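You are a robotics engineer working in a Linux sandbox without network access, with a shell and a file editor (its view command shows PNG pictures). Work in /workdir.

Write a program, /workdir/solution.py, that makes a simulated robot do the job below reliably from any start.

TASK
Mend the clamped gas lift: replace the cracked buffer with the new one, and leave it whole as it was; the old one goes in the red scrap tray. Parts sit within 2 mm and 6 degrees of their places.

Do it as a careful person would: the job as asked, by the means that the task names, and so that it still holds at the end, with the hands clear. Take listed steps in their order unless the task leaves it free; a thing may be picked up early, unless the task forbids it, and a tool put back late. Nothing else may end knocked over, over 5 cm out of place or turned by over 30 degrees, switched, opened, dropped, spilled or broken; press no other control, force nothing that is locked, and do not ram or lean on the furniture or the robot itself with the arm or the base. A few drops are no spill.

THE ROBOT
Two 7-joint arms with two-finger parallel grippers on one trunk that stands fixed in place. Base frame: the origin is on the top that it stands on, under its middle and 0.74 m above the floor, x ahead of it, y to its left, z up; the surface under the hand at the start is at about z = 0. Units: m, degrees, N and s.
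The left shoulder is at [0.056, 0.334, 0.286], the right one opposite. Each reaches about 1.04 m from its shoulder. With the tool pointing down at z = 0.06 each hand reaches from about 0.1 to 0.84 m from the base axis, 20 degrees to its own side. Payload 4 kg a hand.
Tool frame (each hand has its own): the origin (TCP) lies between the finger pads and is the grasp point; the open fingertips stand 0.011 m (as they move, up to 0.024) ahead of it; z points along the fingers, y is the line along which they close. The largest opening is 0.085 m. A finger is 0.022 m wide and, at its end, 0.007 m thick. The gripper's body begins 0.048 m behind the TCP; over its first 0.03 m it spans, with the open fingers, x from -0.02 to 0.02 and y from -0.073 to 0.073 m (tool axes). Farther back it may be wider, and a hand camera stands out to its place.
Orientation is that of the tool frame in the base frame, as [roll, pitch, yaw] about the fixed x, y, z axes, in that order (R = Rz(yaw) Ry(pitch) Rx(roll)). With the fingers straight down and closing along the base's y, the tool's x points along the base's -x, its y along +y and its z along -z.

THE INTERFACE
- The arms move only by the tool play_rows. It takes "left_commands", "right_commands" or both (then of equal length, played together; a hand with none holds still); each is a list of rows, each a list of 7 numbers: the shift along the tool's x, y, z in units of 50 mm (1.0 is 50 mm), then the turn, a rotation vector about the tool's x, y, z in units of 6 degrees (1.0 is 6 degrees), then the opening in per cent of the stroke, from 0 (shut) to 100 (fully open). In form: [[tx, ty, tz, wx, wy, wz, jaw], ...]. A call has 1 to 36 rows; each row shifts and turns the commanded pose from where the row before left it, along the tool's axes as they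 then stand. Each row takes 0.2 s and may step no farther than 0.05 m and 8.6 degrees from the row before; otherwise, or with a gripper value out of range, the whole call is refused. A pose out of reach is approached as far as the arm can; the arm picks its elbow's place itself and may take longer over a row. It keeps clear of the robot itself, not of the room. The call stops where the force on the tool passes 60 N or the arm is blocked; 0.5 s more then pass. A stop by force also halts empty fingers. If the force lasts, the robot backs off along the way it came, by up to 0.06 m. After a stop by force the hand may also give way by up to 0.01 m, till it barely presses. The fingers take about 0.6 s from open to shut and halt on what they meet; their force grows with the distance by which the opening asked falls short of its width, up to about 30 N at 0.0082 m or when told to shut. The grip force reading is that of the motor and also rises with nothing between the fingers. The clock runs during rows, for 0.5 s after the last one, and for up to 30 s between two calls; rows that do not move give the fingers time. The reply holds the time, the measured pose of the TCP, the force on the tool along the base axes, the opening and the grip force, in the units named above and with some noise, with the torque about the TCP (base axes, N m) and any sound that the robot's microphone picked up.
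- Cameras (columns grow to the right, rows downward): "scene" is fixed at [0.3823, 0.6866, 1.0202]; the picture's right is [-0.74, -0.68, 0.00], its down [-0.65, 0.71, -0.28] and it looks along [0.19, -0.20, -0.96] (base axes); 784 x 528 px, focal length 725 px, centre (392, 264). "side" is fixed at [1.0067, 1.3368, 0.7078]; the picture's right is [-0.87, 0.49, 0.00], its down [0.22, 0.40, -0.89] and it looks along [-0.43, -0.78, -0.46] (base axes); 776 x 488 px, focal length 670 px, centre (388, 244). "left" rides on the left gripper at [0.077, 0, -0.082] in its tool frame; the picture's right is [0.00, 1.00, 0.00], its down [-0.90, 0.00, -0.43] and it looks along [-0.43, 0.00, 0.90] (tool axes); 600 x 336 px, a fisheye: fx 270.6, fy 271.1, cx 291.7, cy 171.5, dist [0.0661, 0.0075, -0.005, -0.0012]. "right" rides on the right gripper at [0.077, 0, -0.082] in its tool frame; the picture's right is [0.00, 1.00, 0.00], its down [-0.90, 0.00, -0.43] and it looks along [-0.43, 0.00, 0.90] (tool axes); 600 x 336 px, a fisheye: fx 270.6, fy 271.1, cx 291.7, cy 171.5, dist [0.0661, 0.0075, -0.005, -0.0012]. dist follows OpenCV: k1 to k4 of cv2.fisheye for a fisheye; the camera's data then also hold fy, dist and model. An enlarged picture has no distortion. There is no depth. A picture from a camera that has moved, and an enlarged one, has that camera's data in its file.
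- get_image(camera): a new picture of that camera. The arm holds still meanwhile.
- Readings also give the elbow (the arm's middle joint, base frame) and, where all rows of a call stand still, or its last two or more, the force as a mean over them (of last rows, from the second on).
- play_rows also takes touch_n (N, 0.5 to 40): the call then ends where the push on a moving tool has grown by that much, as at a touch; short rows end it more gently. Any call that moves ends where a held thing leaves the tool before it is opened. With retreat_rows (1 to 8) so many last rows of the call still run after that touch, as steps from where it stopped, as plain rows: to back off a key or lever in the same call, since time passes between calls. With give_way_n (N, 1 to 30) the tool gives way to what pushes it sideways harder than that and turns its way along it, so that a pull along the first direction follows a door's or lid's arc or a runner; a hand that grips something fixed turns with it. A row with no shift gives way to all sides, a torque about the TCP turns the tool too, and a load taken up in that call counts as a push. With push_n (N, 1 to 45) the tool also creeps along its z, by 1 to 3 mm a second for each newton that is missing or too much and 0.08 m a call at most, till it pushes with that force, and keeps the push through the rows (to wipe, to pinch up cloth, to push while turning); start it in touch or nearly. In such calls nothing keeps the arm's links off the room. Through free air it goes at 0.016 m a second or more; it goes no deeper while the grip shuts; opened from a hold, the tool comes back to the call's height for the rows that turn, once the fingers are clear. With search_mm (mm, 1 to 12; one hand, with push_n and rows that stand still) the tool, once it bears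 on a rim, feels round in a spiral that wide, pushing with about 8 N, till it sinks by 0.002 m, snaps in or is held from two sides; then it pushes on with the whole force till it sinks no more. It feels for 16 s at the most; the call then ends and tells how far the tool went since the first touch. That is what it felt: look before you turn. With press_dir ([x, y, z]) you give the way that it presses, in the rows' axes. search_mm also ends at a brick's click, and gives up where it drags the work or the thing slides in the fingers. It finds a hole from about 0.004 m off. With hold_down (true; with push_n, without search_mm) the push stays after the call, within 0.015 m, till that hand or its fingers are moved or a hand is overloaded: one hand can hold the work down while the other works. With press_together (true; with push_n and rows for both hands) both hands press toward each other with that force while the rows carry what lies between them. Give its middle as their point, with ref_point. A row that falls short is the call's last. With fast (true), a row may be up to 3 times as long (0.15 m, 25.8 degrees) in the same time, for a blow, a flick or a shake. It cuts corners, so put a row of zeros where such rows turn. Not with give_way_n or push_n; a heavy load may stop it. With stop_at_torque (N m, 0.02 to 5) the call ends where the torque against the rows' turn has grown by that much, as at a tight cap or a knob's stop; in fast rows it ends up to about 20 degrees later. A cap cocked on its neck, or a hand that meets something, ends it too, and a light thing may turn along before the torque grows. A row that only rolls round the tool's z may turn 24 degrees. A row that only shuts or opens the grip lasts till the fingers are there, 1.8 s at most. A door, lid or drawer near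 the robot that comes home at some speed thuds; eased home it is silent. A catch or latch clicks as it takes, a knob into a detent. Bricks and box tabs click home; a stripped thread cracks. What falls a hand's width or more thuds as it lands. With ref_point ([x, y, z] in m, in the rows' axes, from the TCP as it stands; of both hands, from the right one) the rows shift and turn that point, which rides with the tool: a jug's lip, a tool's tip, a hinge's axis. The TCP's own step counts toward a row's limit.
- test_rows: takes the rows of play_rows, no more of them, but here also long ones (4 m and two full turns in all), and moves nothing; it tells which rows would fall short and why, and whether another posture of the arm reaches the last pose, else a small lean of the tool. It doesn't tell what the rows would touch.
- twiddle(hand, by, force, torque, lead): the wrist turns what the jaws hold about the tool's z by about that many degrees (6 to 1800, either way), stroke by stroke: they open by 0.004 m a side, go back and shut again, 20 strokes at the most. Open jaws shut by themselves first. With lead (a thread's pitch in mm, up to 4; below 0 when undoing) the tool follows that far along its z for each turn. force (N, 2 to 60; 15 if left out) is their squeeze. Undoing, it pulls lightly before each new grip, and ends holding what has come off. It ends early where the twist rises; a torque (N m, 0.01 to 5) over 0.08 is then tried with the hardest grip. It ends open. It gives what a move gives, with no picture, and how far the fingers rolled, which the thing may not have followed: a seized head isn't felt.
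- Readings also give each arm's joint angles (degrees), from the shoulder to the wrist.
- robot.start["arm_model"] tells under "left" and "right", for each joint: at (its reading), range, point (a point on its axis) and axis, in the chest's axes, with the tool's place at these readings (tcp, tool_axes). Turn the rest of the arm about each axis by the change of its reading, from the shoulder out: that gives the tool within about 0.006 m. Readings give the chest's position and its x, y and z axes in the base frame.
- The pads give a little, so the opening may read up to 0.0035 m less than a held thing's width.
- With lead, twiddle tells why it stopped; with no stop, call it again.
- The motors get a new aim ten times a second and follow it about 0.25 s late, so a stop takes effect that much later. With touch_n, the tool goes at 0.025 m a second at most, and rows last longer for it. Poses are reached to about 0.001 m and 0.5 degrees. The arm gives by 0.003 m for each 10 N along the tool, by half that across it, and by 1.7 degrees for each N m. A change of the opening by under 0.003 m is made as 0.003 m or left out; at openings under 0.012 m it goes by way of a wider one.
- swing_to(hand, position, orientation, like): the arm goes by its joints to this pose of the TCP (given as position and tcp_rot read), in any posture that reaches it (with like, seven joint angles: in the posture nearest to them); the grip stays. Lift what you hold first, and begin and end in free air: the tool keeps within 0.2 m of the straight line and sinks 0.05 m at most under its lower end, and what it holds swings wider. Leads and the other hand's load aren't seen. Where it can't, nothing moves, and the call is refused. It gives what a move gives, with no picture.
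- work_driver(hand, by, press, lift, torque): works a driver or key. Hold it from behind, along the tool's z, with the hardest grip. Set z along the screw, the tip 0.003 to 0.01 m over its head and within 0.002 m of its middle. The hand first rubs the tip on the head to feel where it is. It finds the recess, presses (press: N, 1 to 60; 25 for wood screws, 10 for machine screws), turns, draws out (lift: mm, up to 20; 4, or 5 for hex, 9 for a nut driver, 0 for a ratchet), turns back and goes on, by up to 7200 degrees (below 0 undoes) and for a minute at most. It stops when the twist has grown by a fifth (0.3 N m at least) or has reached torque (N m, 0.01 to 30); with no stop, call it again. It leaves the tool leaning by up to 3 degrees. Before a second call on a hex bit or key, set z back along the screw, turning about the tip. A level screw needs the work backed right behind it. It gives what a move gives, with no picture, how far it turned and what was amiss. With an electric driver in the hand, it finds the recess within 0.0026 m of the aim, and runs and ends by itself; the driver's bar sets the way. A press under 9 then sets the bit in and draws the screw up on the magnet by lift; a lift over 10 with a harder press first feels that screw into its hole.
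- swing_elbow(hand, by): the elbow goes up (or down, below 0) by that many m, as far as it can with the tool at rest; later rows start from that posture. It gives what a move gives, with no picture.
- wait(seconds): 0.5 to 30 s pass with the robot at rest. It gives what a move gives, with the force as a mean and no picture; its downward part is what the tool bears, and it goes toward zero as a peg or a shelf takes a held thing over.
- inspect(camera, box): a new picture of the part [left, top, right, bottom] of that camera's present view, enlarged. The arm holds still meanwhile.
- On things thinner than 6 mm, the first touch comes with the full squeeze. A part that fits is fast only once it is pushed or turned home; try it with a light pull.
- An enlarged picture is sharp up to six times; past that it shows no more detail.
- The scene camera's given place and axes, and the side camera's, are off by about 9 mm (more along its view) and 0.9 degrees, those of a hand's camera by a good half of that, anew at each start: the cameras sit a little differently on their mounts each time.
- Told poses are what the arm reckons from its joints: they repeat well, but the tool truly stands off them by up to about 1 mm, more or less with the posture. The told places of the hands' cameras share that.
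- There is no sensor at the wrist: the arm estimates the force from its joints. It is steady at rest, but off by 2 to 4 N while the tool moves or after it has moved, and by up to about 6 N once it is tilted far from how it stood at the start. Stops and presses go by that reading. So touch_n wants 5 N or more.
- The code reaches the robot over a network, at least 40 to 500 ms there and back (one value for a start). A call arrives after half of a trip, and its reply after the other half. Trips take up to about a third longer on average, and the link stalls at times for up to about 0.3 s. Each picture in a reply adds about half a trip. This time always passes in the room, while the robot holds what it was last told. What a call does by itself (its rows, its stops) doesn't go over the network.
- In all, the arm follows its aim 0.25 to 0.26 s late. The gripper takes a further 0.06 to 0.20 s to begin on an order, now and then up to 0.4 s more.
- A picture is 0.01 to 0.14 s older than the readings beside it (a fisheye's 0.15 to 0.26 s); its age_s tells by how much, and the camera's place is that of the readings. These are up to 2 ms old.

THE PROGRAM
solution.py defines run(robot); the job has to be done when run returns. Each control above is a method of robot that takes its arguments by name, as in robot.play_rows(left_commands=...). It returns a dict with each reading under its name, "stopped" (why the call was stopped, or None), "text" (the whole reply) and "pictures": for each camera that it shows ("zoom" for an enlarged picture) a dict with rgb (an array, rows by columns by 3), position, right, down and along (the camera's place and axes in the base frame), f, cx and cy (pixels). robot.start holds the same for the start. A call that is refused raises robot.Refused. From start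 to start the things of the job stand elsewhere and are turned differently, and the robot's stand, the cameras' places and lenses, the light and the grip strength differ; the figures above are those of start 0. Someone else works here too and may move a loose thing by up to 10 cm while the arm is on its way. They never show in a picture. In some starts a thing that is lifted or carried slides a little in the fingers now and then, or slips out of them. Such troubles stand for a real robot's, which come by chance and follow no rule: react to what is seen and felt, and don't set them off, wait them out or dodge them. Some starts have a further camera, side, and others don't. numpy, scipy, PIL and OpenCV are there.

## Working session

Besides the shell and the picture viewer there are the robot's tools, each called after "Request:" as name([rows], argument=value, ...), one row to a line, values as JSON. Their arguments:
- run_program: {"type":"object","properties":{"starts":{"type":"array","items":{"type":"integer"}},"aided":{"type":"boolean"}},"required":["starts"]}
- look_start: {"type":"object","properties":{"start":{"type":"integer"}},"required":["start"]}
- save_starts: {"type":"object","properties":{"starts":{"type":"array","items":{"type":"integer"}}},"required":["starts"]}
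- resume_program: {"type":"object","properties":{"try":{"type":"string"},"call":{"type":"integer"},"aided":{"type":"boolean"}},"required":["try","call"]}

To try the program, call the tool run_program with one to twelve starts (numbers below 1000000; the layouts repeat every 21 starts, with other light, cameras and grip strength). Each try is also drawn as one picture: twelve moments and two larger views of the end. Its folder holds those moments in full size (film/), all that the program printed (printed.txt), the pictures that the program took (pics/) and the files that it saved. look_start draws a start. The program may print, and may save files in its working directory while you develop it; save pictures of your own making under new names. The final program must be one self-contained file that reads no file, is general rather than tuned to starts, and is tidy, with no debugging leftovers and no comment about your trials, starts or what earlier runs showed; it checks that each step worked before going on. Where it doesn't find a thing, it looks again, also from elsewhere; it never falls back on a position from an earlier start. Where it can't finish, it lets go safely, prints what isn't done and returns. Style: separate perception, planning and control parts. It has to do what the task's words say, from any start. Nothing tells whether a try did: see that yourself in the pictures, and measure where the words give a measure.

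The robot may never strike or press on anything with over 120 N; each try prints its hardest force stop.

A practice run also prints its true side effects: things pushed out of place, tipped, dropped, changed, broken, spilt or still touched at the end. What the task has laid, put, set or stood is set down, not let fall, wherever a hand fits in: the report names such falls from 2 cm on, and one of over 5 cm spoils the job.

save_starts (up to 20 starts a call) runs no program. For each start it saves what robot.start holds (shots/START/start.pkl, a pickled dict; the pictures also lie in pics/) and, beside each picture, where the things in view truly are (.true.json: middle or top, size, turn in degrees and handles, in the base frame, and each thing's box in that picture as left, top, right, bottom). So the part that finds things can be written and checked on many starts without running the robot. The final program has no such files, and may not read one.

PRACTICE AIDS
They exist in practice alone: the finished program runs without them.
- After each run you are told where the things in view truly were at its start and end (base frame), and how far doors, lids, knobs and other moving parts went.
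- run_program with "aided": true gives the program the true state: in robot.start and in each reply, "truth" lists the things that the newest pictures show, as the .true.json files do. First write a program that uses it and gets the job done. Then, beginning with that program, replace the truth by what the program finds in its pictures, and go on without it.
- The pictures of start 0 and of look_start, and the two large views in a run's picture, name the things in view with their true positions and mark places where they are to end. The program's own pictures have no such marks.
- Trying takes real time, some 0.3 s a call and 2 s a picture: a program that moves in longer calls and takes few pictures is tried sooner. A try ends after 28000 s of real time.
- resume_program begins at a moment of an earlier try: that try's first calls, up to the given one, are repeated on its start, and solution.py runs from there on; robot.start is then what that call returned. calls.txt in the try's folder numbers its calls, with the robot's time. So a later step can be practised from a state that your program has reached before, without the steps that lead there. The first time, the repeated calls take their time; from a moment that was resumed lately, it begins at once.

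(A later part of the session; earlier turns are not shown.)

```bash
cd /workdir; cat dev/p5_job.py
```

```text
# =============================================================================
# The job
# =============================================================================

ATTEMPTS = 8
CAP_LEAN = 12.0  # the cap is set down with the hand this upright, and rocks onto its rim


class Job:
    """The steps of the repair, each of which checks its result."""

    def __init__(self, robot):
        self.robot = robot
        self.arm = Arm(robot)
        self.mount = Mount()
        self.parts = lift_parts()
        (self.cap, self.washer, self.sleeve, self.upper_race, self.cage, self.lower_race,
         self.old_buffer, self.new_buffer, self.laden_race, self.stray_cage) = self.parts
        self.lift = self.bench = self.tray = None
        self.held = self.grasp = None
        self.cap_is_fast = True

    # ---- looking ------------------------------------------------------------

    def close_look(self, solid, origin, margin, top=None):
        """An enlarged shot of where a solid is thought to be, or of its `top` m only."""
        bottom = origin[2] + (0 if top is None else max(0, solid.height - top))
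        radius = solid.radius + margin
        points = np.vstack([circle(origin, radius, bottom), circle(origin, radius, origin[2] + solid.height)])
        return self.arm.close_shot(self.mount, points)

    def tall_things(self):
        """Place, radius and height of what stands high on the bench."""
        things = [(self.lift, 0.026, CAP_TOP) if self.sleeve.on_rod else (self.lift, 0.015, ROD_TOP)]
        if self.sleeve.place is not None:
            things.append((self.sleeve.place, SLEEVE.radius + 0.002, SLEEVE.height + LADEN_RACE.height))
        return things

    def survey(self):
        """Take a wide shot and enter it in the map. Returns the view and the cells that it shows."""
        shot, bench = self.arm.wide_shot(), self.bench
        view = self.mount.view(shot)
        margin = 0.014 if self.held is None else self.held.solid.radius + 0.012
        seen = view.contains(view.project(bench.cells)) & self.mount.clear_sight(shot, bench.cells, margin)
        seen &= flat_distance(bench.cells, view.position) < 1.3 * view.position[2]
        hidden = [bench.shadow(view.position, *thing) for thing in self.tall_things()]
        if bench.tone is None:
            bench.learn_tone(view, seen & ~hidden[0])
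        bench.update(view, seen & ~np.any(hidden, axis=0))
        return view, seen & ~hidden[0]

    def obstacles(self, *but):
        """Points on all that the hand must keep clear of as it comes down, but for the given parts."""
        bench, walls = self.bench, []
        heights = bench.heights()
        if self.tray is not None:
            heights[self.tray.outside(bench.cells) < -0.010] = 0
        for place, radius, height in self.tall_things():
            heights[flat_distance(bench.cells, place) < radius] = height
            if all(flat_distance(place, part.place) > MM for part in but):
                walls += [circle(place, radius, bench.z + z) for z in np.arange(height, Bench.LOW, -0.01)]
        for part in but:
            heights[flat_distance(bench.cells, part.place) < part.solid.radius + 0.004] = 0
        return np.vstack([(bench.cells + heights[..., None] * UP)[heights > 0], *walls])

    def find_lift(self):
        """Find the lift in the room's pictures, then from close by with the hand's camera."""
        arm, shape = self.arm, outer_shape(self.parts[:3])
        pictures, home = self.robot.start["pictures"], np.array(self.robot.start["left_position"])
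        for turn in (0, 25, -20):
            if turn:
                aside = Rotation.from_euler("z", turn, degrees=True).apply(home - SHOULDER) + SHOULDER
                arm.go(aside, easy_yaw(aside), 0)
                pictures = {name: self.robot.get_image(camera=name)["pictures"][name] for name in ("left", "scene")}
            views = [View(pictures[name]) for name in ("left", "scene", "side") if name in pictures]
            for guess in [guess for view in views for guess in spot_lift(view)]:
                back = within_reach(at_height(guess - 0.03 * outward(guess), 0.25), 0, 0)
                arm.go(back, easy_yaw(guess), 0, FULL_OPENING, rest=2)
                for place in spot_lift(self.mount.view(arm.wide_shot())):
                    view = self.mount.view(self.close_look(shape, place, 0.02, top=0.05))
                    origin, score = fit_solid(view, shape, place, 0.015, 0.015)
                    if score > 0.8 * GOOD_FIT:
                        return view.point_at(view.project(origin + CAP_TOP * UP), CAP_TOP) * [1, 1, 0]
        raise Failure("the gas lift wasn't found")

    def gauge_lift(self):
        """Place the lift and the camera's mount exactly: by shots from four sides and a touch on the cap."""
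        arm, shape = self.arm, outer_shape(self.parts[:3])
        for _ in range(3):
            lift, shots = self.find_lift(), []
            for back, z, turn in ((0.04, 0.25, 0), (0, 0.212, 270), (0.03, 0.215, 270), (0, 0.212, 180),
                                  (0, 0.212, 90), (0, 0.212, 0)):
                tcp = within_reach(at_height(lift - back * outward(lift), z), 0, 0)
                arm.go(tcp, easy_yaw(lift) - turn, rest=2)
                shots.append(self.close_look(shape, lift, 0.014, top=0.04))
            mount, lift, misfit = calibrate(shots, shape, lift)
            if misfit < MM:
                break
        else:
            raise Failure("the pictures of the lift don't agree")
        arm.go(at_height(lift, TRAVEL), opening=0)
        lift[2] = arm.feel_height(CAP_TOP + SHUT_FINGERTIP) - SHUT_FINGERTIP - CAP_TOP
        self.mount = Mount(mount.offset - Mount.OFFSET - lift[2] * UP, mount.twist)
        self.lift = lift
        arm.rise(TRAVEL)

    def map_bench(self):
        """Map the bench from above and note where the tray and the new buffer are."""
        self.bench = Bench(self.lift)
        surveys = []
        for tcp, yaw in lookouts(self.lift)[2::-1]:
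            self.arm.go(tcp, yaw, 0, FULL_OPENING, rest=2)
            surveys.append(self.survey())
        tray, score = max((self.bench.find_tray(view, seen) for view, seen in surveys), key=lambda find: find[1])
        self.tray = tray if score > GOOD_MATCH else None
        finds = [find for view, seen in surveys for find in self.bench.find_part(view, seen, self.new_buffer)]
        self.new_buffer.place = max(finds, key=lambda find: find[1], default=(None,))[0]

    def search_poses(self, place):
        """Take the hand over a place and then over the whole bench, yielding a survey at each stop."""
        if place is not None:
            self.travel(place + 0.015 * outward(place), easy_yaw(place), self.upright_lean())
            yield self.survey()
        for tcp, yaw in lookouts(self.lift, place):
            self.arm.rise(TRAVEL)
            self.arm.go(tcp, yaw, 0, rest=2)
            yield self.survey()

    def find_tray(self):
        """Find the tray, and see it again from right above."""
        for _ in range(3):
            known = None if self.tray is None else self.tray.middle
            for view, seen in self.search_poses(known):
                tray, score = self.bench.find_tray(view, seen)
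                if score > 1.6 * GOOD_MATCH:
                    self.tray = tray
                    if known is not None and flat_distance(known, tray.middle) < 0.012:
                        return
                    break
        raise Failure("the scrap tray wasn't found")

    def floor_at(self, place):
        """The height of what a part would stand on there: the bench or the tray's floor."""
        in_tray = self.tray is not None and self.tray.outside(place) < 0
        return self.bench.z + (TRAY_FLOOR if in_tray else 0.0)

    def is_on_stand(self, part):
        return part.stand is not None and part.place[2] > self.floor_at(part.place) + 0.7 * part.stand.solid.height

    def likely_places(self, part, view, seen):
        """The places in a view that are worth a close look for the part, the likeliest first."""
        known = part.place
        if known is not None and flat_distance(known, self.arm.position) < 0.04:
            yield known
        others = [other for other in self.parts if other not in (part, part.stand) and other.place is not None]
        for level in part.levels:
            finds = []
            for place, score in self.bench.find_part(view, seen, part, level):
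                there = [other.solid for other in others if flat_distance(place, other.place) < 0.012]
                away = 0 if known is None else flat_distance(place, known)
                if part.solid not in there:
                    finds.append((score - 0.3 * len(there) - away, place))
            yield from [place for _, place in sorted(finds, key=lambda find: -find[0])[:3]]

    def locate(self, part):
        """Find a part that is off the rod, and end with the hand over it."""
        for _ in range(3):
            known = part.place
            for view, seen in self.search_poses(known):
                looks = (self.recognise(part, place) for place in self.likely_places(part, view, seen))
                place = next((origin for origin in looks if origin is not None), None)
                if place is not None:
                    break
            else:
                break
            part.place, part.heading = place, None
            if self.is_on_stand(part):
                part.stand.place = at_height(place, self.floor_at(place))
            if flat_distance(place, self.arm.position) < 0.04:
                top = place[2] + part.solid.height - self.bench.z
                self.bench.bare |= self.bench.shadow(view.position, place, part.solid.radius + 0.003, top)
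                self.bench.mark(place, part.solid.radius + MM, bare=False)
                return place
        raise Missing(f"the {part.name} wasn't found")

    def recognise(self, part, place):
        """Where exactly the part stands, if it is what a close look at this place shows."""
        solid = part.solid
        view = self.mount.view(self.close_look(solid, place, 0.010, top=0.05))
        top = view.project(place + solid.height * UP)
        guesses = [view.point_at(top, self.bench.z + level + solid.height) for level in part.levels]
        guesses = [at_height(guess, self.floor_at(guess) + level) for guess, level in zip(guesses, part.levels)]
        origin, score = max((fit_solid(view, solid, guess, 0.009) for guess in guesses), key=lambda fit: fit[1])
        if score < 1.25 * GOOD_FIT:
            higher = view.point_at(top, guesses[0][2] + 0.01 + solid.height) - solid.height * UP
            raised = fit_solid(view, solid, higher, 0.012, 0.012)
            if raised[1] > score + 0.08 and raised[0][2] > guesses[0][2] + 1.5 * MM:
                origin, score = raised
            if solid in (CAP, BUFFER):
                self.notice_toppled(part, view, place, score)
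        stayed = part.place is not None and np.linalg.norm(origin - part.place) < 0.005
        alike = self.shows_colour(part, view, solid.top_face(origin))
        if score < GOOD_FIT or not (alike or stayed and score > 1.5 * GOOD_FIT):  # glare can hide the colour
            return None
        if solid is CAP and shows_bore(view, solid, origin):
            part.place, part.heading = origin, bearing(origin)
            raise Toppled("the cap stands upside down")
        if solid in (RACE, LADEN_RACE) and 0.8 * fit_solid(view, CAGE, origin + MM * UP, 3 * MM, 3 * MM)[1] > score:
            if part is self.laden_race:
                self.stray_cage.place = origin
                raise Missing(f"the {self.cage.name} has left the {self.lower_race.name}")
            return None
        return origin

    def shows_colour(self, part, view, points):
        """Whether these points look as much like the part as like any other."""
        tone = np.median(view.tones_at(points), axis=0) - self.bench.tone
        unlike = {other: np.linalg.norm((tone - other.tone) * [1, 1, 0.4]) for other in self.parts}
        return unlike[part] < min(unlike.values()) + 0.15

    def notice_toppled(self, part, view, place, upright_score):
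        """Raise a setback if the view shows the part on its side rather than upright."""
        floor = self.floor_at(place)
        middle, heading, score = fit_lying(view, part.solid, at_height(place, floor + part.solid.radius), 0.012)
        flank = circle(middle, 3 * MM, middle[2])
        if score > max(upright_score, 1.2 * GOOD_FIT) and self.shows_colour(part, view, flank):
            if part is self.cap:
                middle, heading = mind_groove(view, middle, heading)
            part.place, part.heading = at_height(middle, floor), heading
            raise Toppled(f"the {part.name} lies on its side")

    def confirm(self, part):
        """Look from close by that a part is still where it was found; returns its exact place."""
        origin = self.recognise(part, part.place)
        if origin is None or abs(origin[2] - part.place[2]) > 0.008:
            raise Setback(f"the {part.name} isn't where it was")
        return origin

    def fits_on_seats(self, *parts):
        """Look from where the hand is, and score how well each part shows on the rod, where it belongs."""
        view = self.mount.view(self.close_look(parts[0].solid, self.seat_of(parts[0]), 0.008, top=0.04))
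        fits = [fit_solid(view, part.solid, self.seat_of(part), 1.5 * MM) for part in parts]
        play = 1.6 * MM if parts[0].solid in (RACE, CAGE, LADEN_RACE) else 2.6 * MM
        return [score if flat_distance(origin, self.lift) < play else 0.0 for origin, score in fits]

    def uppermost(self, *parts):
        """The one of these parts that shows best on its seat, if any does. A slanting look tells heights apart."""
        self.travel(self.lift - 0.05 * outward(self.lift), easy_yaw(self.lift), 0, FULL_OPENING)
        scores = self.fits_on_seats(*parts)
        return parts[np.argmax(scores)] if max(scores) > SEATED_FIT else None

    def is_on_seat(self, part):
        return self.uppermost(part) is part

    def check_grasp(self):
        """Look how the held part lies in the fingers now; tells whether that could be made out."""
        arm, part = self.arm, self.held
        origin = arm.position + arm.axes @ self.grasp.origin
        shot = self.close_look(part.solid, origin, 0.012)
        grasp, score = fit_grasp(self.mount, shot, part, self.grasp, arm.width)
        if score > GOOD_FIT:
            self.grasp = grasp.limited(0.7 * part.lean - 2, 40)
        return score > GOOD_FIT

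    # ---- moving -------------------------------------------------------------

    def seat_of(self, part):
        loose = CAP_TRAVEL if part is self.cap and not self.cap_is_fast else 0
        return self.lift + (part.seat + loose) * UP

    def upright_lean(self):
        return 0 if self.held is None else self.grasp.lean

    def travel_height(self):
< truncated lines 275-382 >
...in range(4):
            obstacles = self.obstacles()
            if place is not None:
                room = self.bench.distance_from(~self.bench.bare)[flat_distance(self.bench.cells, place) < MM]
                _, yaw, left = plan_hand(obstacles, place, [self.grasp], part.opening)
                if left > 0.002 and room.min() > part.solid.radius + 0.004:
                    self.hover(place, yaw)
                    return self.set_down(place)
            place, yaw = plan_parking(self.bench, obstacles, part, self.grasp, keep_from,
                                      self.arm.reply["right_position"])
            if part is not self.sleeve:
                self.travel(place + 0.015 * outward(place), yaw, self.grasp.lean)
                self.survey()
        raise Setback(f"no place stays free for the {part.name}")

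    def scrap(self):
        """Stand the held part in the tray and see that it is there."""
        part = self.held
        self.find_tray()
        place = self.tray.middle + TRAY_FLOOR * UP
        _, yaw, _ = plan_hand(self.obstacles(), place, [self.grasp], part.opening)
        if yaw is None:
            raise Failure("the scrap tray is out of reach")
        self.hover(place, yaw)
        self.set_down(place)
        if not self.is_in_tray(part):
            raise Setback(f"the {part.name} isn't in the tray")

    def is_in_tray(self, part):
        self.find_tray()
        view = self.mount.view(self.close_look(part.solid, self.tray.middle, 0.05))
        origin, score = fit_solid(view, part.solid, self.tray.middle + TRAY_FLOOR * UP, 0.03)
        return score > 0.8 * GOOD_FIT and self.tray.outside(origin) < -0.012

    def drag(self, part, start, end, yaw, opening):
        """Bear on a part with a fingertip and draw it along."""
        arm = self.arm
        self.travel(start, yaw, 0, opening)
        arm.go(start + 0.04 * UP)
        if arm.lower(start[2] - 3 * MM, step=0.005, touch_n=8) < 0.014 + part.solid.height:
            arm.move(at_height(end, arm.aim[2]), step=0.0025, push_n=6)
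            part.place, part.barred_yaws = part.place + end - start, ()
        arm.rise(TRAVEL, step=0.015)

    def drag_clear(self, part):
        """Drag a part that lies askew or hemmed in onto free bench; tells whether there was room for that."""
        plan = plan_drag(self.obstacles(part), at_height(part.place, self.floor_at(part.place)))
        if plan is not None:
            self.drag(part, *plan)
        return plan is not None

    def stand_up(self, part):
        """Look at a toppled part from right above, and roll it back onto its underside."""
        try:
            self.locate(part)
        except Toppled:
            plan = plan_tipping(self.obstacles(part), part)
            if plan is not None:
                self.drag(part, *plan)
            elif not self.drag_clear(part):
                raise Failure(f"the hand can't get at the {part.name}") from None

    def plan_fetch(self, part, pinch):
        """The grasp and yaw with which to pick a part up, and the obstacles there.

        Where room is short, the fingers may feel their way past low things, and the sleeve is moved.
        """
        grasps = [planned_grasp(part, pinch, lean) for lean in np.arange(part.lean, 40, 12)]
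        everything = self.obstacles(part, part.stand) if self.is_on_stand(part) else self.obstacles(part)
        for obstacles in (everything, everything[~self.bench.lies_beyond(everything)]):
            grasp, yaw, _ = plan_hand(obstacles, part.place, grasps, part.opening, part.barred_yaws)
            if grasp is not None and fits(tall(obstacles), part, part.place, grasp, yaw):
                return grasp, yaw, obstacles
        if part is not self.sleeve and not self.sleeve.on_rod and flat_distance(part.place, self.sleeve.place) < 0.12:
            self.shift(self.sleeve, self.park_on_bench)
        elif part is self.sleeve or not self.drag_clear(part):
            raise Failure(f"the hand can't get at the {part.name}")
        raise Setback(f"the hand had no room at the {part.name}")

    def fetch(self, part):
        """Find a part that is off the rod and pick it up."""
        arm, place = self.arm, self.locate(part)
        propped = self.is_on_stand(part)
        flat = part.thin and place[2] < self.floor_at(place) + 0.006
        pinch = 0.0 if flat else STAND_PINCH if part.thin else part.pinch
        grasp, yaw, obstacles = self.plan_fetch(part, pinch)
        above = part.solid.height - pinch + 0.028
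        self.travel(grasp.tcp_for(place, yaw), yaw, grasp.lean, part.opening)
        arm.go(grasp.tcp_for(place, yaw) + above * UP, rest=2)
        try:
            origin = self.confirm(part)
            arm.go(grasp.tcp_for(origin, yaw) + (above - 0.005) * UP)
            self.reach_round(part, origin, grasp, yaw, flat)
        except Setback:
            if part.thin and not propped:
                self.drag_clear(part)
            raise
        if flat and arm.width > 0.96 * part.width:  # held at its widest, a low ring has too little hold
            for other in (yaw - 22, yaw + 22):
                if fits(tall(obstacles), part, origin, grasp, other):
                    self.let_go()
                    arm.rise(arm.position[2] + 0.026)
                    arm.go(grasp.tcp_for(origin, other) + 0.026 * UP, other)
                    self.reach_round(part, origin, grasp, other, flat)
                    break
        part.place, part.barred_yaws = None, ()
        if not propped:
            self.bench.mark(origin, part.solid.radius + 0.004, bare=True)
        arm.rise(arm.aim[2] + 0.02, step=0.006)

    def reach_round(self, part, origin, grasp, yaw, flat):
        """Lower the open fingers round a part, onto the bench if it lies flat there, and close them."""
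        arm, tcp = self.arm, grasp.tcp_for(origin, yaw)
        arm.lower(tcp[2] - (5 * MM if flat else 0), step=0.005, touch_n=16)
        if arm.position[2] > tcp[2] + (MM if flat else 3 * MM - STAND_PINCH * part.thin):
            part.barred_yaws += (yaw,)
            raise Setback(f"the fingers don't get down round the {part.name}")
        for _ in range(4 if part.thin else 0):
            if arm.grip(part.width, part.squeeze) or arm.width < part.width:
                break
            arm.release(part.opening)  # it lies on something wider
            arm.go(at_height(arm.aim, arm.position[2] + 1.7 * MM))
        self.close_on(part, Grasp(arm.axes.T @ (origin - arm.position) * [1, 0, 1], grasp.lean))

    def put_on(self):
        """Thread the held part on the rod and lower it to its seat; where it catches, try a little aside."""
        arm, part, yaw = self.arm, self.held, easy_yaw(self.lift)
        for aside in np.array([(0, 0, 0), (0.8, 0, 0), (-0.8, 0, 0), (0, 0.8, 0), (0, -0.8, 0)]) * MM:
            self.travel(self.grasp.tcp_for(self.lift, yaw), yaw, self.grasp.lean)
            if not self.check_grasp() or abs(np.radians(self.grasp.slant)) * part.solid.height > MM:
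                raise Setback(f"the {part.name} doesn't lie as it should in the fingers")
            tcp = self.grasp.tcp_for(self.lift, yaw) + facing(yaw) @ aside
            arm.go(at_height(tcp, arm.aim[2]), lean=self.grasp.lean)
            arm.settle(tcp + (ROD_TOP + 2.5 * MM) * UP, [0.6 * MM, 0.6 * MM, 1.5 * MM])
            probe = 3.2 * MM if part.thin else 5 * MM
            if all(arm.get_past(tcp[2] + ledge, probe) for ledge in part.ledges):
                seat = tcp[2] + self.seat_of(part)[2] - self.lift[2]
                arm.lower(seat - 1.8 * MM, step=0.005, touch_n=22)
                if -2 * MM < arm.position[2] - seat < 2 * MM + self.grasp.overhang(part):
                    part.on_rod = True
                    self.let_go()
                    arm.rise(TRAVEL, step=0.015)
                    if self.is_on_seat(part):
                        return
                    raise Setback(f"the {part.name} isn't on its seat")
            arm.rise(self.travel_height(), step=0.006)
        raise Setback(f"the {part.name} doesn't go on the rod")

    def press_cap(self):
        """Press the cap with the shut fingertips until it clicks, and feel that it is home."""
        arm = self.arm
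        home = self.lift[2] + CAP_TOP + SHUT_FINGERTIP
        for _ in range(3):
            self.travel(self.lift, easy_yaw(self.lift), 0, opening=0)
            loose = arm.feel_height(home + CAP_TRAVEL)
            clicked = False
            while not clicked and arm.push < 47 and arm.aim[2] > home - 0.05:
                arm.lower(arm.aim[2] - 0.004, step=0.002)
                clicked = arm.heard("snap", "click") or arm.position[2] < loose - 0.7 * CAP_TRAVEL
            arm.rise(TRAVEL, step=0.01)
            if arm.feel_height(home) < home + (0.7 if clicked else 0.35) * CAP_TRAVEL:
                self.cap_is_fast = True
                arm.rise(TRAVEL)
                return
        raise Failure("the cap doesn't click home")

    # ---- steps --------------------------------------------------------------

    def recover(self, part):
        """After a setback: free the hand and find out whether the part is on the rod."""
        arm = self.arm
        if self.held is not None and not arm.loaded:
            part.place = None if part.on_rod else at_height(arm.position, self.lift[2])
            self.let_go()
        if self.held is not None and part.on_rod:
            self.let_go()
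        arm.rise(self.travel_height(), step=0.015)
        arm.regain_posture()
        if self.held is not None:
            self.park()
        elif part.heading is not None:
            self.stand_up(part)
        elif part.place is None or flat_distance(part.place, self.lift) < 0.04:
            part.on_rod = self.is_on_seat(part)
            part.place = None if part.on_rod else self.lift

    def persevere(self, part, attempt_step):
        """Try a step again and again, with the hand freed in between."""
        setback = None
        for attempt in range(ATTEMPTS):
            try:
                if setback is not None:
                    self.recover(part)
                return attempt_step(attempt)
            except Setback as error:
                setback = error
        raise Failure(f"{part.name}: {setback}")

    def shift(self, part, put_away, may_stay=False):
        """Take a part off the rod, or from where it lies unless it may stay there, and put it away."""
        def attempt_step(attempt):
            if part.on_rod and part is self.cap:
                self.pull_cap(attempt)
            elif part.on_rod:
                self.take_off(part)
            elif may_stay:
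                return self.locate(part)
            else:
                self.fetch(part)
            put_away()
            self.arm.rise(TRAVEL)
            self.arm.regain_posture()

        self.persevere(part, attempt_step)

    def remove(self, part):
        """Take a part off the rod. One that is dropped may as well stay where it lies."""
        self.shift(part, self.park, may_stay=True)

    def refit(self, part):
        def attempt_step(_):
            if not part.on_rod:
                self.fetch(part)
                self.put_on()

        self.persevere(part, attempt_step)

    def find_bearing(self, buffer):
        """Look which of the lower race and the cage lie on this buffer, and return that as one part."""
        ways = (self.laden_race, self.lower_race, self.stray_cage)
        top = self.uppermost(*ways, buffer)
        if top is None:
            raise Failure("something lies askew on the rod")
        for part in ways:
            part.on_rod = part is top
        return None if top is buffer else top

    def remove_bearing(self):
        """Take off the lower race with the cage on it, and after a fall whichever of them is left."""
        try:
            self.remove(self.laden_race)
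        except Missing:
            self.laden_race.place = None
            left = self.find_bearing(self.old_buffer)
            if left is not None:
                self.shift(left, self.park_on_bench)

    def refit_bearing(self):
        """Fit the lower race and the cage: as one, or singly if they have come apart."""
        with suppress(Missing):
            self.refit(self.laden_race)
        self.laden_race.place = None
        if self.find_bearing(self.new_buffer) is self.laden_race:
            return
        if not self.lower_race.on_rod:
            self.shift(self.stray_cage, self.park_on_bench)  # it may lie on the race or in its way
            self.refit(self.lower_race)
        self.cage.on_rod, self.cage.place, self.stray_cage.place = False, self.stray_cage.place, None
        self.refit(self.cage)

    def free_new_buffer(self):
        """Move the washer from the new buffer, or from wherever it lies, onto the cracked one."""
        def put_away():
            self.washer.stand = self.old_buffer
            self.park()

        self.shift(self.washer, put_away)

    def check_scrap(self):
        if not self.is_in_tray(self.old_buffer):
            self.shift(self.old_buffer, self.scrap)

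    def steps(self):
        """The steps in their order: name, method and arguments."""
        upper_parts = [self.cap, self.washer, self.sleeve, self.upper_race]
        return [
            ("find the lift", self.gauge_lift),
            ("survey the bench", self.map_bench),
            *[(f"take off the {part.name}", self.remove, part) for part in upper_parts],
            ("take off the cage and the lower race", self.remove_bearing),
            ("put the cracked buffer in the scrap tray", self.shift, self.old_buffer, self.scrap),
            ("take the washer off the new buffer", self.free_new_buffer),
            ("fit the new buffer", self.refit, self.new_buffer),
            ("fit the lower race and the cage", self.refit_bearing),
            *[(f"fit the {part.name}", self.refit, part) for part in upper_parts[::-1]],
            ("press the cap home", self.press_cap),
            ("check the scrap tray", self.check_scrap),
        ]

    def withdraw(self):
        """Put down what is still held and take the hand away from the work."""
        arm = self.arm
        if self.held is not None:
            self.recover(self.held)
        arm.rise(TRAVEL)
        if self.lift is not None:
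            tcp, yaw = lookouts(self.lift)[2]
            arm.go(tcp, yaw, 0, FULL_OPENING)


def run(robot):
    job = Job(robot)
    steps = job.steps()
    try:
        while steps:
            _, method, *arguments = steps[0]
            method(*arguments)
            steps.pop(0)
        print("The buffer is replaced, the lift is whole and the old buffer is in the scrap tray.")
    except (Failure, robot.Refused) as failure:
        print(f"Stopped: {failure}. Not done: {'; '.join(step[0] for step in steps)}.")
    try:
        job.withdraw()
    except (Failure, robot.Refused) as failure:
        print(f"The hand could not be withdrawn: {failure}.")
```

```bash
cd /workdir; sed -n 272,385p dev/p5_job.py
```

```text
        return 0 if self.held is None else self.grasp.lean

    def travel_height(self):
        """The TCP's height at which the hand and its load pass over the lift, even if the load slides down."""
        if self.held is None:
            return TRAVEL
        clearance = 0.030 if self.held is self.sleeve else 0.014
        return max(TRAVEL, self.grasp.tcp_for(self.lift + (ROD_TOP + clearance) * UP, 0)[2])

    def travel(self, place, yaw, lean, opening=None):
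        """Rise and go over a place."""
        z = self.travel_height()
        self.arm.rise(z)
        self.arm.go(within_reach(at_height(place, z), yaw, lean), yaw, lean, opening, rest=2)

    def close_on(self, part, grasp):
        """Close the fingers and make sure that it is the part which they hold."""
        arm = self.arm
        holds = arm.loaded or arm.grip(part.width, part.squeeze)
        if not holds or (not part.soft and arm.width < 0.895 * part.width):
            arm.release(part.opening)
            raise Setback(f"the fingers didn't close on the {part.name}")
        self.held, self.grasp = part, grasp

    def let_go(self):
        self.arm.release(self.held.opening)
        self.held = self.grasp = None

    def take_off(self, part):
        """Grip the topmost part and draw it off the rod, making sure that the one under a race stays."""
        arm, yaw = self.arm, easy_yaw(self.lift)
        grasp = planned_grasp(part, part.pinch, part.lean)
        tcp = grasp.tcp_for(self.seat_of(part), yaw)
        self.travel(tcp, yaw, grasp.lean, part.opening)
        arm.settle(tcp, [1.2 * MM, 1.2 * MM, 0.7 * MM])
        self.close_on(part, grasp)
        below = {self.upper_race: self.cage, self.laden_race: self.old_buffer}.get(part)
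        if below is not None:
            arm.rise(tcp[2] + ROD_TOP - 0.003 - part.seat, step=0.006)
            if self.fits_on_seats(below)[0] < SEATED_FIT:
                arm.lower(tcp[2] + MM)
                part.pinch = min(part.pinch + MM, 0.0)
                raise Setback(f"the {below.name} comes along with the {part.name}")
        arm.rise(self.travel_height(), step=0.006)
        part.on_rod = False

    def pull_cap(self, attempt):
        """Pull the cap off. The hand leans out and the elbow goes aside, where the arm is strongest."""
        arm, heading = self.arm, bearing(self.lift)
        grasp, yaw = planned_grasp(self.cap, 0.0007, 38 if attempt else 30), heading - 36
        tcp = grasp.tcp_for(self.lift + self.cap.seat * UP, yaw)
        self.travel(tcp, yaw, grasp.lean, self.cap.opening)
        arm.swing(tcp, yaw, grasp.lean, [-42 - heading, 60, -75, 82, 55, 50, -165])
        arm.settle(tcp, [1.2 * MM, 1.2 * MM, 0.7 * MM])
        self.close_on(self.cap, grasp)
        arm.move(arm.aim + 0.045 * UP, step=0.002)
        if arm.position[2] < tcp[2] + 0.02:
            arm.move(arm.position)
            self.let_go()
            raise Setback("the cap doesn't come off")
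        self.cap.on_rod = self.cap_is_fast = False
        self.grasp = grasp.limited(0, CAP_LEAN)
        arm.go(arm.aim, lean=CAP_LEAN)
        arm.regain_posture()

    def hover(self, place, yaw):
        """Take the held part to just above a place, and look how it lies in the fingers."""
        arm, part = self.arm, self.held
        self.travel(self.grasp.tcp_for(place, yaw), yaw, self.grasp.lean)
        arm.go(self.grasp.tcp_for(place, yaw) + (0.036 + self.grasp.overhang(part)) * UP, rest=2)
        self.check_grasp()
        if abs(self.grasp.lean - arm.lean) > 10:
            raise Setback(f"the {part.name} has turned in the fingers")

    def set_down(self, place):
        """Lower the held part on the place below until it rests, or the fingertips do, and let go."""
        arm, part, grasp = self.arm, self.held, self.grasp
        tcp = grasp.tcp_for(place, arm.yaw)
        rest = max(tcp[2], self.floor_at(place) + grasp.finger_depth(part))
        arm.go(tcp + (0.026 + grasp.overhang(part)) * UP, lean=grasp.lean)
        for depth in (2 * MM,) if part.thin else (2 * MM, 5 * MM, 8 * MM):
            if arm.lower(rest - depth, step=0.005, touch_n=14) > MM:
                break
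        if arm.position[2] > tcp[2] + grasp.overhang(part) + 0.007:
            raise Setback(f"something is in the way under the {part.name}")
        part.place = place
        self.let_go()
        self.bench.mark(place, part.solid.radius + MM, bare=False)
        arm.rise(rest + 0.03, step=0.015)

    def park(self):
        """Rest the held part on its stand if it has one and there is room, else on the bench."""
        part, stand = self.held, self.held.stand
        if stand is not None:
            with suppress(Missing, Toppled):
                top = self.locate(stand) + stand.solid.height * UP
                _, yaw, room = plan_hand(self.obstacles(stand), top, [self.grasp], part.opening)
                if room > 0:
                    self.hover(top, yaw)
                    return self.set_down(self.confirm(stand) + stand.solid.height * UP)
        self.park_on_bench()

    def park_on_bench(self):
        """Stand the held part on a bare place of the bench."""
        part = self.held
        keep_from = [thing[0] for thing in self.tall_things()]
        if part is self.sleeve:
            places = [other.place for other in self.parts] + [self.tray and self.tray.middle]
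            keep_from += [place for place in places if place is not None]
        place = None
        for _ in range(4):
            obstacles = self.obstacles()
            if place is not None:
                room = self.bench.distance_from(~self.bench.bare)[flat_distance(self.bench.cells, place) < MM]
```

```bash
cd /workdir; cat dev/p3_planning.py dev/p4_control.py
```

```text
# =============================================================================
# Planning: reach, room for the hand, places to stand parts on
# =============================================================================

TRAVEL = 0.207      # height of the TCP at which the fingers pass over everything
SWING_SAG = 0.058   # the hand may sink this much while the arm changes its posture
AMPLE_ROOM = 0.012
DRAG = 0.035        # how far a part that lies badly is dragged
LEANING_TURN = 1650  # lean times turn off the arm's plane, beyond which the wrist swings too wide


def bearing(place):
    return np.degrees(np.arctan2(place[1] - SHOULDER[1], place[0] - SHOULDER[0]))


def easy_yaw(place):
    """The yaw that keeps the camera on the robot's side and the wrist off its stop."""
    return bearing(place) - 22


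def outward(place):
    return at_height(place - SHOULDER, 0.0) / flat_distance(place, SHOULDER)


def wrist_of(tcp, yaw, lean):
    return tcp - facing(yaw, lean)[:, 2] * WRIST_TO_TCP


def within_reach(tcp, yaw, lean):
    """The pose drawn back towards the shoulder as far as the arm's length asks."""
    tcp = np.array(tcp, float)
    while np.linalg.norm(wrist_of(tcp, yaw, lean) - SHOULDER) > UPPER_ARM + FOREARM - 0.012:
        tcp -= 0.002 * outward(tcp)
    return tcp


def comfortable(tcp, yaw, lean):
    """Whether the arm holds this pose with its elbow up, neither stretched nor folded, and its wrist bent."""
    span = wrist_of(tcp, yaw, lean) - SHOULDER
    length = np.linalg.norm(span)
    if not 0.30 < length < UPPER_ARM + FOREARM - 0.012:
        return False
    dip = np.arccos((length ** 2 + FOREARM ** 2 - UPPER_ARM ** 2) / (2 * length * FOREARM))
    pitch = np.arcsin(span[2] / length) - dip
    ahead = outward(span + SHOULDER)
    forearm, fingers = np.cos(pitch) * ahead + np.sin(pitch) * UP, facing(yaw, lean)[:, 2]
    return forearm @ fingers < np.cos(np.radians(14)) and fingers @ ahead < forearm @ ahead


def room_for_hand(obstacles, tcp, yaw, lean, opening):
    """The hand's least distance from the obstacles; negative where it would run into one."""
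    if len(obstacles) == 0:
        return np.inf
    x, y, z = ((obstacles - tcp) @ facing(yaw, lean)).T[..., None]
    x_from, x_to, y_from, y_to, front = hand_boxes(opening).T
    gaps = np.stack([np.maximum(x_from - x, x - x_to), np.maximum(y_from - abs(y), abs(y) - y_to), z - front])
    return (np.linalg.norm(np.maximum(gaps, 0), axis=0) + np.minimum(gaps.max(axis=0), 0)).min()


def fits(obstacles, part, place, grasp, yaw):
    """Whether the hand can take a part this way without winding up the wrist or touching anything."""
    pose = grasp.tcp_for(place, yaw), yaw, grasp.lean
    return (easy_yaw(place) - 312 < yaw < easy_yaw(place) + 5 and comfortable(*pose)
            and room_for_hand(obstacles, *pose, part.opening) > -0.002)


def tall(obstacles):
    """Those obstacles that are known to stand high. The height of the others is only an upper bound."""
    return obstacles[obstacles[:, 2] > Bench.LOW + 0.005]


def plan_hand(obstacles, place, grasps, opening, spurned=()):
    """The grasp and yaw with which the hand fits best at a place. Returns them and the room left.

    Earlier grasps are preferred, and yaws unlike those in `spurned`.
    """
    near = obstacles[flat_distance(obstacles, place) < 0.14]
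    options = []
    for rank, grasp in enumerate(grasps):
        for turn in np.arange(0, 310, 7.5):
            yaw = easy_yaw(place) - turn
            pose = grasp.tcp_for(place, yaw), yaw, grasp.lean
            if abs((yaw - bearing(place)) * grasp.lean) < LEANING_TURN and comfortable(*pose):
                room = min(room_for_hand(near, *pose, opening), AMPLE_ROOM)
                clash = max(0.003 - room_for_hand(tall(near), *pose, opening), 0)
                alike = sum(abs((yaw - other + 90) % 180 - 90) < 25 for other in spurned)
                options.append((room - 4 * clash - 0.004 * rank - 0.006 * alike - 4e-6 * turn, grasp, yaw, room))
                if room == AMPLE_ROOM and not alike:
                    break
    if not options:
        return None, None, -np.inf
    return max(options, key=lambda option: option[0])[1:]


def freedom(obstacles, path):
    """How far a path keeps from the obstacles on the whole, seen from above."""
    return sum(flat_distance(obstacles, spot).min(initial=1) for spot in path)


def passable(obstacles, tcps, yaw, opening):
    return all(comfortable(tcp, yaw, 0) and room_for_hand(tall(obstacles), tcp, yaw, 0, opening) > 0 for tcp in tcps)


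def plan_drag(obstacles, place):
    """How a fingertip can drag a part to where it lies freer: first and last TCP, yaw and opening, or None."""
    near = obstacles[flat_distance(obstacles, place) < 0.2]
    paths = [np.linspace(place, end, 3) for end in circle(place, DRAG, place[2], 16)]
    paths.sort(key=lambda path: -freedom(near, path))
    fingers = [(0.0, 0.0)] + [(opening, side * (opening / 2 + 0.003))
                              for opening in (0.05, FULL_OPENING) for side in (-1, 1)]
    for path, (opening, aside), turn in product(paths[:8], fingers, np.arange(0, 310, 7.5)):
        yaw = easy_yaw(place) - turn
        tcps = path - facing(yaw) @ [0, aside, fingertip(opening)]
        idle_tip = tcps - facing(yaw) @ [0, aside, 0]
        if passable(near, tcps, yaw, opening) and (opening == 0 or freedom(near, idle_tip) > 0.055):
            return tcps[0], tcps[-1], yaw, opening
    return None


def plan_tipping(obstacles, part):
    """As `plan_drag`, for the edge of the shut fingertips to roll a lying part onto its underside."""
    ridge = part.place + (part.width + SHUT_FINGERTIP) * UP
    away = facing(part.heading)[:, 0]
    ways = [away] if part.solid is CAP else [away, -away]
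    ways.sort(key=lambda way: -freedom(obstacles, [ridge + part.width * way]))
    for way, turn in product(ways, np.arange((easy_yaw(ridge) - part.heading) % 90, 310, 90)):
        yaw = easy_yaw(ridge) - turn
        start = ridge + way * (np.abs(way @ facing(yaw)) @ [0.011, 0.007, 0])
        tcps = np.linspace(start, start + 1.15 * part.width * way, 3)
        if passable(obstacles, tcps, yaw, 0):
            return tcps[0], tcps[-1], yaw, 0.0
    return None


def plan_parking(bench, obstacles, part, grasp, keep_from, other_hand):
    """A bare place to stand the part on, and the yaw for that.

    Places are the better, the more room they have, and the farther they are from the
    bench's edges and from the points in `keep_from`.
    """
    cells = bench.cells[::3, ::3]
    room = bench.distance_from(~bench.bare)[::3, ::3] - part.solid.radius
    inland = bench.distance_from(bench.beyond())[::3, ::3]
    apart = np.min([flat_distance(cells, point) for point in keep_from], axis=0)
    radius = flat_distance(cells, SHOULDER)
    merit = (np.minimum(room, 0.034) + 0.3 * np.minimum(inland, 0.07) + 0.25 * np.minimum(apart, 0.14)
             - 0.1 * np.maximum(radius - 0.58, 0) + (-0.01 if part.solid is SLEEVE else 0.01) * radius)
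    usable = (room > 0.008) & (radius > 0.37) & (radius < 0.68) & (flat_distance(cells, other_hand) > 0.23)
    plans = []
    for _ in range(25):
        if not usable.any():
            break
        place = cells[np.unravel_index(np.where(usable, merit, -1).argmax(), merit.shape)].copy()
        _, yaw, left = plan_hand(obstacles, place, [grasp], part.opening)
        plans.append((left, place, yaw))
        if left >= 0.7 * AMPLE_ROOM:
            break
        usable &= flat_distance(cells, place) > 0.02
    left, place, yaw = max(plans, key=lambda plan: plan[0], default=(-1, None, None))
    if left < 0:
        raise Failure(f"there is no free place for the {part.name}")
    return place, yaw


def lookouts(lift, around=None):
    """Poses (TCP, yaw) from which the bench shows, those over `around` first."""
    ahead = outward(lift)
    poses = [] if around is None else [(at_height(around + shift * ahead, 0.26), 0) for shift in (0.04, -0.06)]
    poses += [(at_height(lift - back * ahead, z), turn)
              for turn in (0, 180, 90) for back, z in ((0.0, 0.24), (0.14, 0.32), (0.27, 0.32))]
    return [(within_reach(tcp, 0, 0), easy_yaw(tcp) - turn) for tcp, turn in poses]


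# =============================================================================
# Control: the left arm, its fingers and its camera
# =============================================================================

class Dropped(Setback):
    """The load has left the fingers."""


class Arm:
    """Moves the left hand and keeps account of the pose that it is told to hold."""

    def __init__(self, robot):
        self.robot = robot
        self.reply = robot.start
        self.lens = robot.start["pictures"]["left"]
        self.opening = min(self.width, FULL_OPENING)
        self.load_width = None
        self._aim_where_it_is()

    @property
    def position(self):
        return np.array(self.reply["left_position"], float)

    @property
    def axes(self):
        return Rotation.from_euler("xyz", self.reply["left_tcp_rot"], degrees=True).as_matrix()

    @property
    def width(self):
        return self.reply["left_gripper_width"]

    @property
    def loaded(self):
        return self.load_width is not None

    @property
    def push(self):
        """How hard the hand presses down."""
        return self.reply["left_force"][2]

    def heard(self, *sounds):
        lines = [line for line in self.reply["text"].splitlines() if line.startswith("heard")]
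        return any(sound in line for sound in sounds for line in lines)

    def _aim_where_it_is(self):
        self.aim, self.aim_axes, self.drift = self.position, self.axes, np.zeros(3)
        across, fingers = self.aim_axes[:, 1], self.aim_axes[:, 2]
        yaw = np.degrees(np.arctan2(-across[0], across[1]))
        wound = bearing(self.aim) - 176 - self.reply["left_joint angles"][6]
        self.yaw = yaw + 360 * round((wound - yaw) / 360)
        self.lean = np.degrees(np.arcsin(fingers @ np.cross(across, UP)))

    def _play(self, rows, **options):
        """Play rows; tells whether they ran to their end."""
        for first in range(0, len(rows), 36):
            self.reply = self.robot.play_rows(left_commands=rows[first:first + 36], **options)
            if self.reply["stopped"]:
                self._aim_where_it_is()
            if self.loaded and (not self.grips(self.load_width) or "left the tool" in (self.reply["stopped"] or "")):
                self.load_width = None
                raise Dropped("it left the fingers")
            if self.reply["stopped"]:
                return False
        return True

    def _row(self, shift=(0, 0, 0), turn=(0, 0, 0)):
        return [*(float(s) / 0.05 for s in shift), *(float(t) / 6 for t in turn), 100 * self.opening / FULL_OPENING]

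    def move(self, position=None, yaw=None, lean=None, opening=None, step=0.04, rest=0, **options):
        """Move the aim along a straight line; tells whether nothing stopped it."""
        position = self.aim if position is None else np.array(position, float)
        start = np.array([self.yaw, self.lean])
        end = np.array([self.yaw if yaw is None else yaw, self.lean if lean is None else lean])
        self.opening = self.opening if opening is None else float(opening)
        mismatch = np.degrees(Rotation.from_matrix(self.aim_axes.T @ facing(*start)).magnitude())
        count = int(np.ceil(max(np.linalg.norm(position - self.aim) / step, np.linalg.norm(end - start) / 7, 1)))
        targets = [facing(*start)] * int(mismatch > 1) + [facing(*angles) for angles in
                                                       np.linspace(start, end, count + 1)[1:]]
        rows, shift = [], (position - self.aim - self.drift) / len(targets)
        for target in targets:
            turn = Rotation.from_matrix(self.aim_axes.T @ target).as_rotvec(degrees=True)
            turn *= min(1, 8.4 / max(np.linalg.norm(turn), 1e-9))
            rows.append(self._row(self.aim_axes.T @ shift, turn))
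            self.aim_axes = self.aim_axes @ Rotation.from_rotvec(turn, degrees=True).as_matrix()
        self.aim, self.drift, (self.yaw, self.lean) = position, np.zeros(3), end
        return self._play(rows + [self._row()] * rest, **options)

    def go(self, position, yaw=None, lean=None, opening=None, step=0.04, rest=0):
        """Move through free air and make sure of arriving. The next move makes up for half of what is left."""
        position = np.array(position, float)
        yaw, lean = self.yaw if yaw is None else yaw, self.lean if lean is None else lean
        for _ in range(3):
            if not self.move(position, yaw, lean, opening, step, rest):
                raise Setback("the arm was stopped on its way")
            askew = Rotation.from_matrix(self.aim_axes.T @ self.axes).as_rotvec(degrees=True)
            if np.linalg.norm(self.position - position) < 3 * MM and np.linalg.norm(askew) < 0.8:
                self.drift = (self.position - position) / 2
                self.aim_axes = self.aim_axes @ Rotation.from_rotvec(askew / 2, degrees=True).as_matrix()
                return
            self._play([self._row()] * 2)
            self._aim_where_it_is()
        raise Setback("the arm doesn't get to where it should")

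    def rise(self, z, step=0.04):
        """Go straight up to this height, or as near it as the arm reaches."""
        if self.aim[2] < z - MM:
            self.go(within_reach(at_height(self.aim, z), self.yaw, self.lean), step=step)

    def settle(self, target, tolerance):
        """Come down on a point until it is met within `tolerance`, per axis. Tells what error is left."""
        self.go(target + 0.007 * UP, step=0.006)
        allowance = -0.6 * self.drift
        for attempt in range(5):
            if attempt:
                self.move(target + allowance + 0.005 * UP, step=0.005)
            self.move(target + allowance, step=0.003, rest=1)
            error = target - self.position
            if (np.abs(error) < tolerance).all():
                break
            allowance += np.clip(0.7 * error, -1.5 * MM, 1.5 * MM)
        return error

    def lower(self, z, step=0.004, **options):
        """Aim straight down for this height. Tells how far above it the hand stays."""
        self.move(at_height(self.aim, z), step=step, rest=1, **options)
        return self.position[2] - z

    def get_past(self, z, probe):
        """Aim gently `probe` below a height at which the load may catch; tells whether it got past."""
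        if self.position[2] > z + 0.008:
            self.lower(z + 0.003, step=0.006)
        self.lower(z - probe, step=0.002)
        return self.position[2] < z - 1.3 * MM

    def feel_height(self, expected):
        """The TCP's height where the hand, coming down, rests lightly on something near `expected`."""
        for z in expected + np.arange(3, -12, -3) * MM:
            if self.lower(z, step=0.003) > 2.2 * MM:
                return self.position[2]
        raise Setback("the fingers feel nothing where they should")

    def grips(self, width):
        """Whether the fingers bear on something of about this width."""
        least = max(0.65 * width, self.opening + 0.7 * MM)
        return least < self.width < width + 0.6 * MM and self.reply["left_grasp_force"] > 1.2

    def grip(self, width, opening):
        """Close to this opening; tells whether something of that width is held."""
        self.opening = opening
        self._play([self._row()] * 6)
        self.load_width = width if self.grips(width) else None
        return self.loaded

    def release(self, opening):
        self.load_width = None
        self.opening = float(opening)
        self._play([self._row()] * 3)

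    def swing(self, position, yaw, lean, joints):
        """Rise, and go over a position in the posture nearest to these joint angles."""
        z = self.aim[2] + SWING_SAG
        if not self.move(within_reach(at_height(self.aim, z), self.yaw, self.lean), step=0.02):
            raise Setback("the arm was stopped on its way")
        position = within_reach(at_height(position, z), yaw, lean)
        angles = Rotation.from_matrix(facing(yaw, lean)).as_euler("xyz", degrees=True)
        try:
            self.reply = self.robot.swing_to(hand="left", position=[float(v) for v in position],
                                             orientation=[float(v) for v in angles],
                                             like=[float(v) for v in joints])
        except self.robot.Refused as refusal:
            raise Setback("the arm can't change its posture here") from refusal
        if self.reply["stopped"]:
            self._aim_where_it_is()
            raise Setback("the arm was stopped while changing its posture")
        self.aim, self.aim_axes, self.drift = position, facing(yaw, lean), np.zeros(3)
        self.yaw, self.lean = yaw, lean

    def regain_posture(self):
        """Bring elbow and wrist back to the middle of their ranges if they have strayed."""
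        joints = self.reply["left_joint angles"]
        if abs(joints[2]) > 30 or joints[3] < 12 or abs(joints[4]) > 80 or joints[5] > 110:
            heading, yaw = bearing(self.aim), easy_yaw(self.aim)
            self.swing(self.aim, yaw, self.lean, [-heading, 45, 0, 70, 0, 65, heading - 176 - yaw])

    def wide_shot(self):
        return Shot(self.robot.get_image(camera="left")["pictures"]["left"], self.position)

    def close_shot(self, mount, points):
        """An enlarged picture that takes in these points."""
        view = View(self.lens, self.position + self.axes @ mount.offset, self.axes @ mount.axes)
        pixels = view.project(points)
        side = np.clip(np.ptp(pixels, axis=0).max(), 100, view.size.min() - 2)
        corner = np.clip((pixels.min(axis=0) + pixels.max(axis=0) - side) / 2, 0, view.size - side - 1)
        box = [int(v) for v in (*corner, *(corner + side))]
        return Shot(self.robot.inspect(camera="left", box=box)["pictures"]["zoom"], self.position)
```

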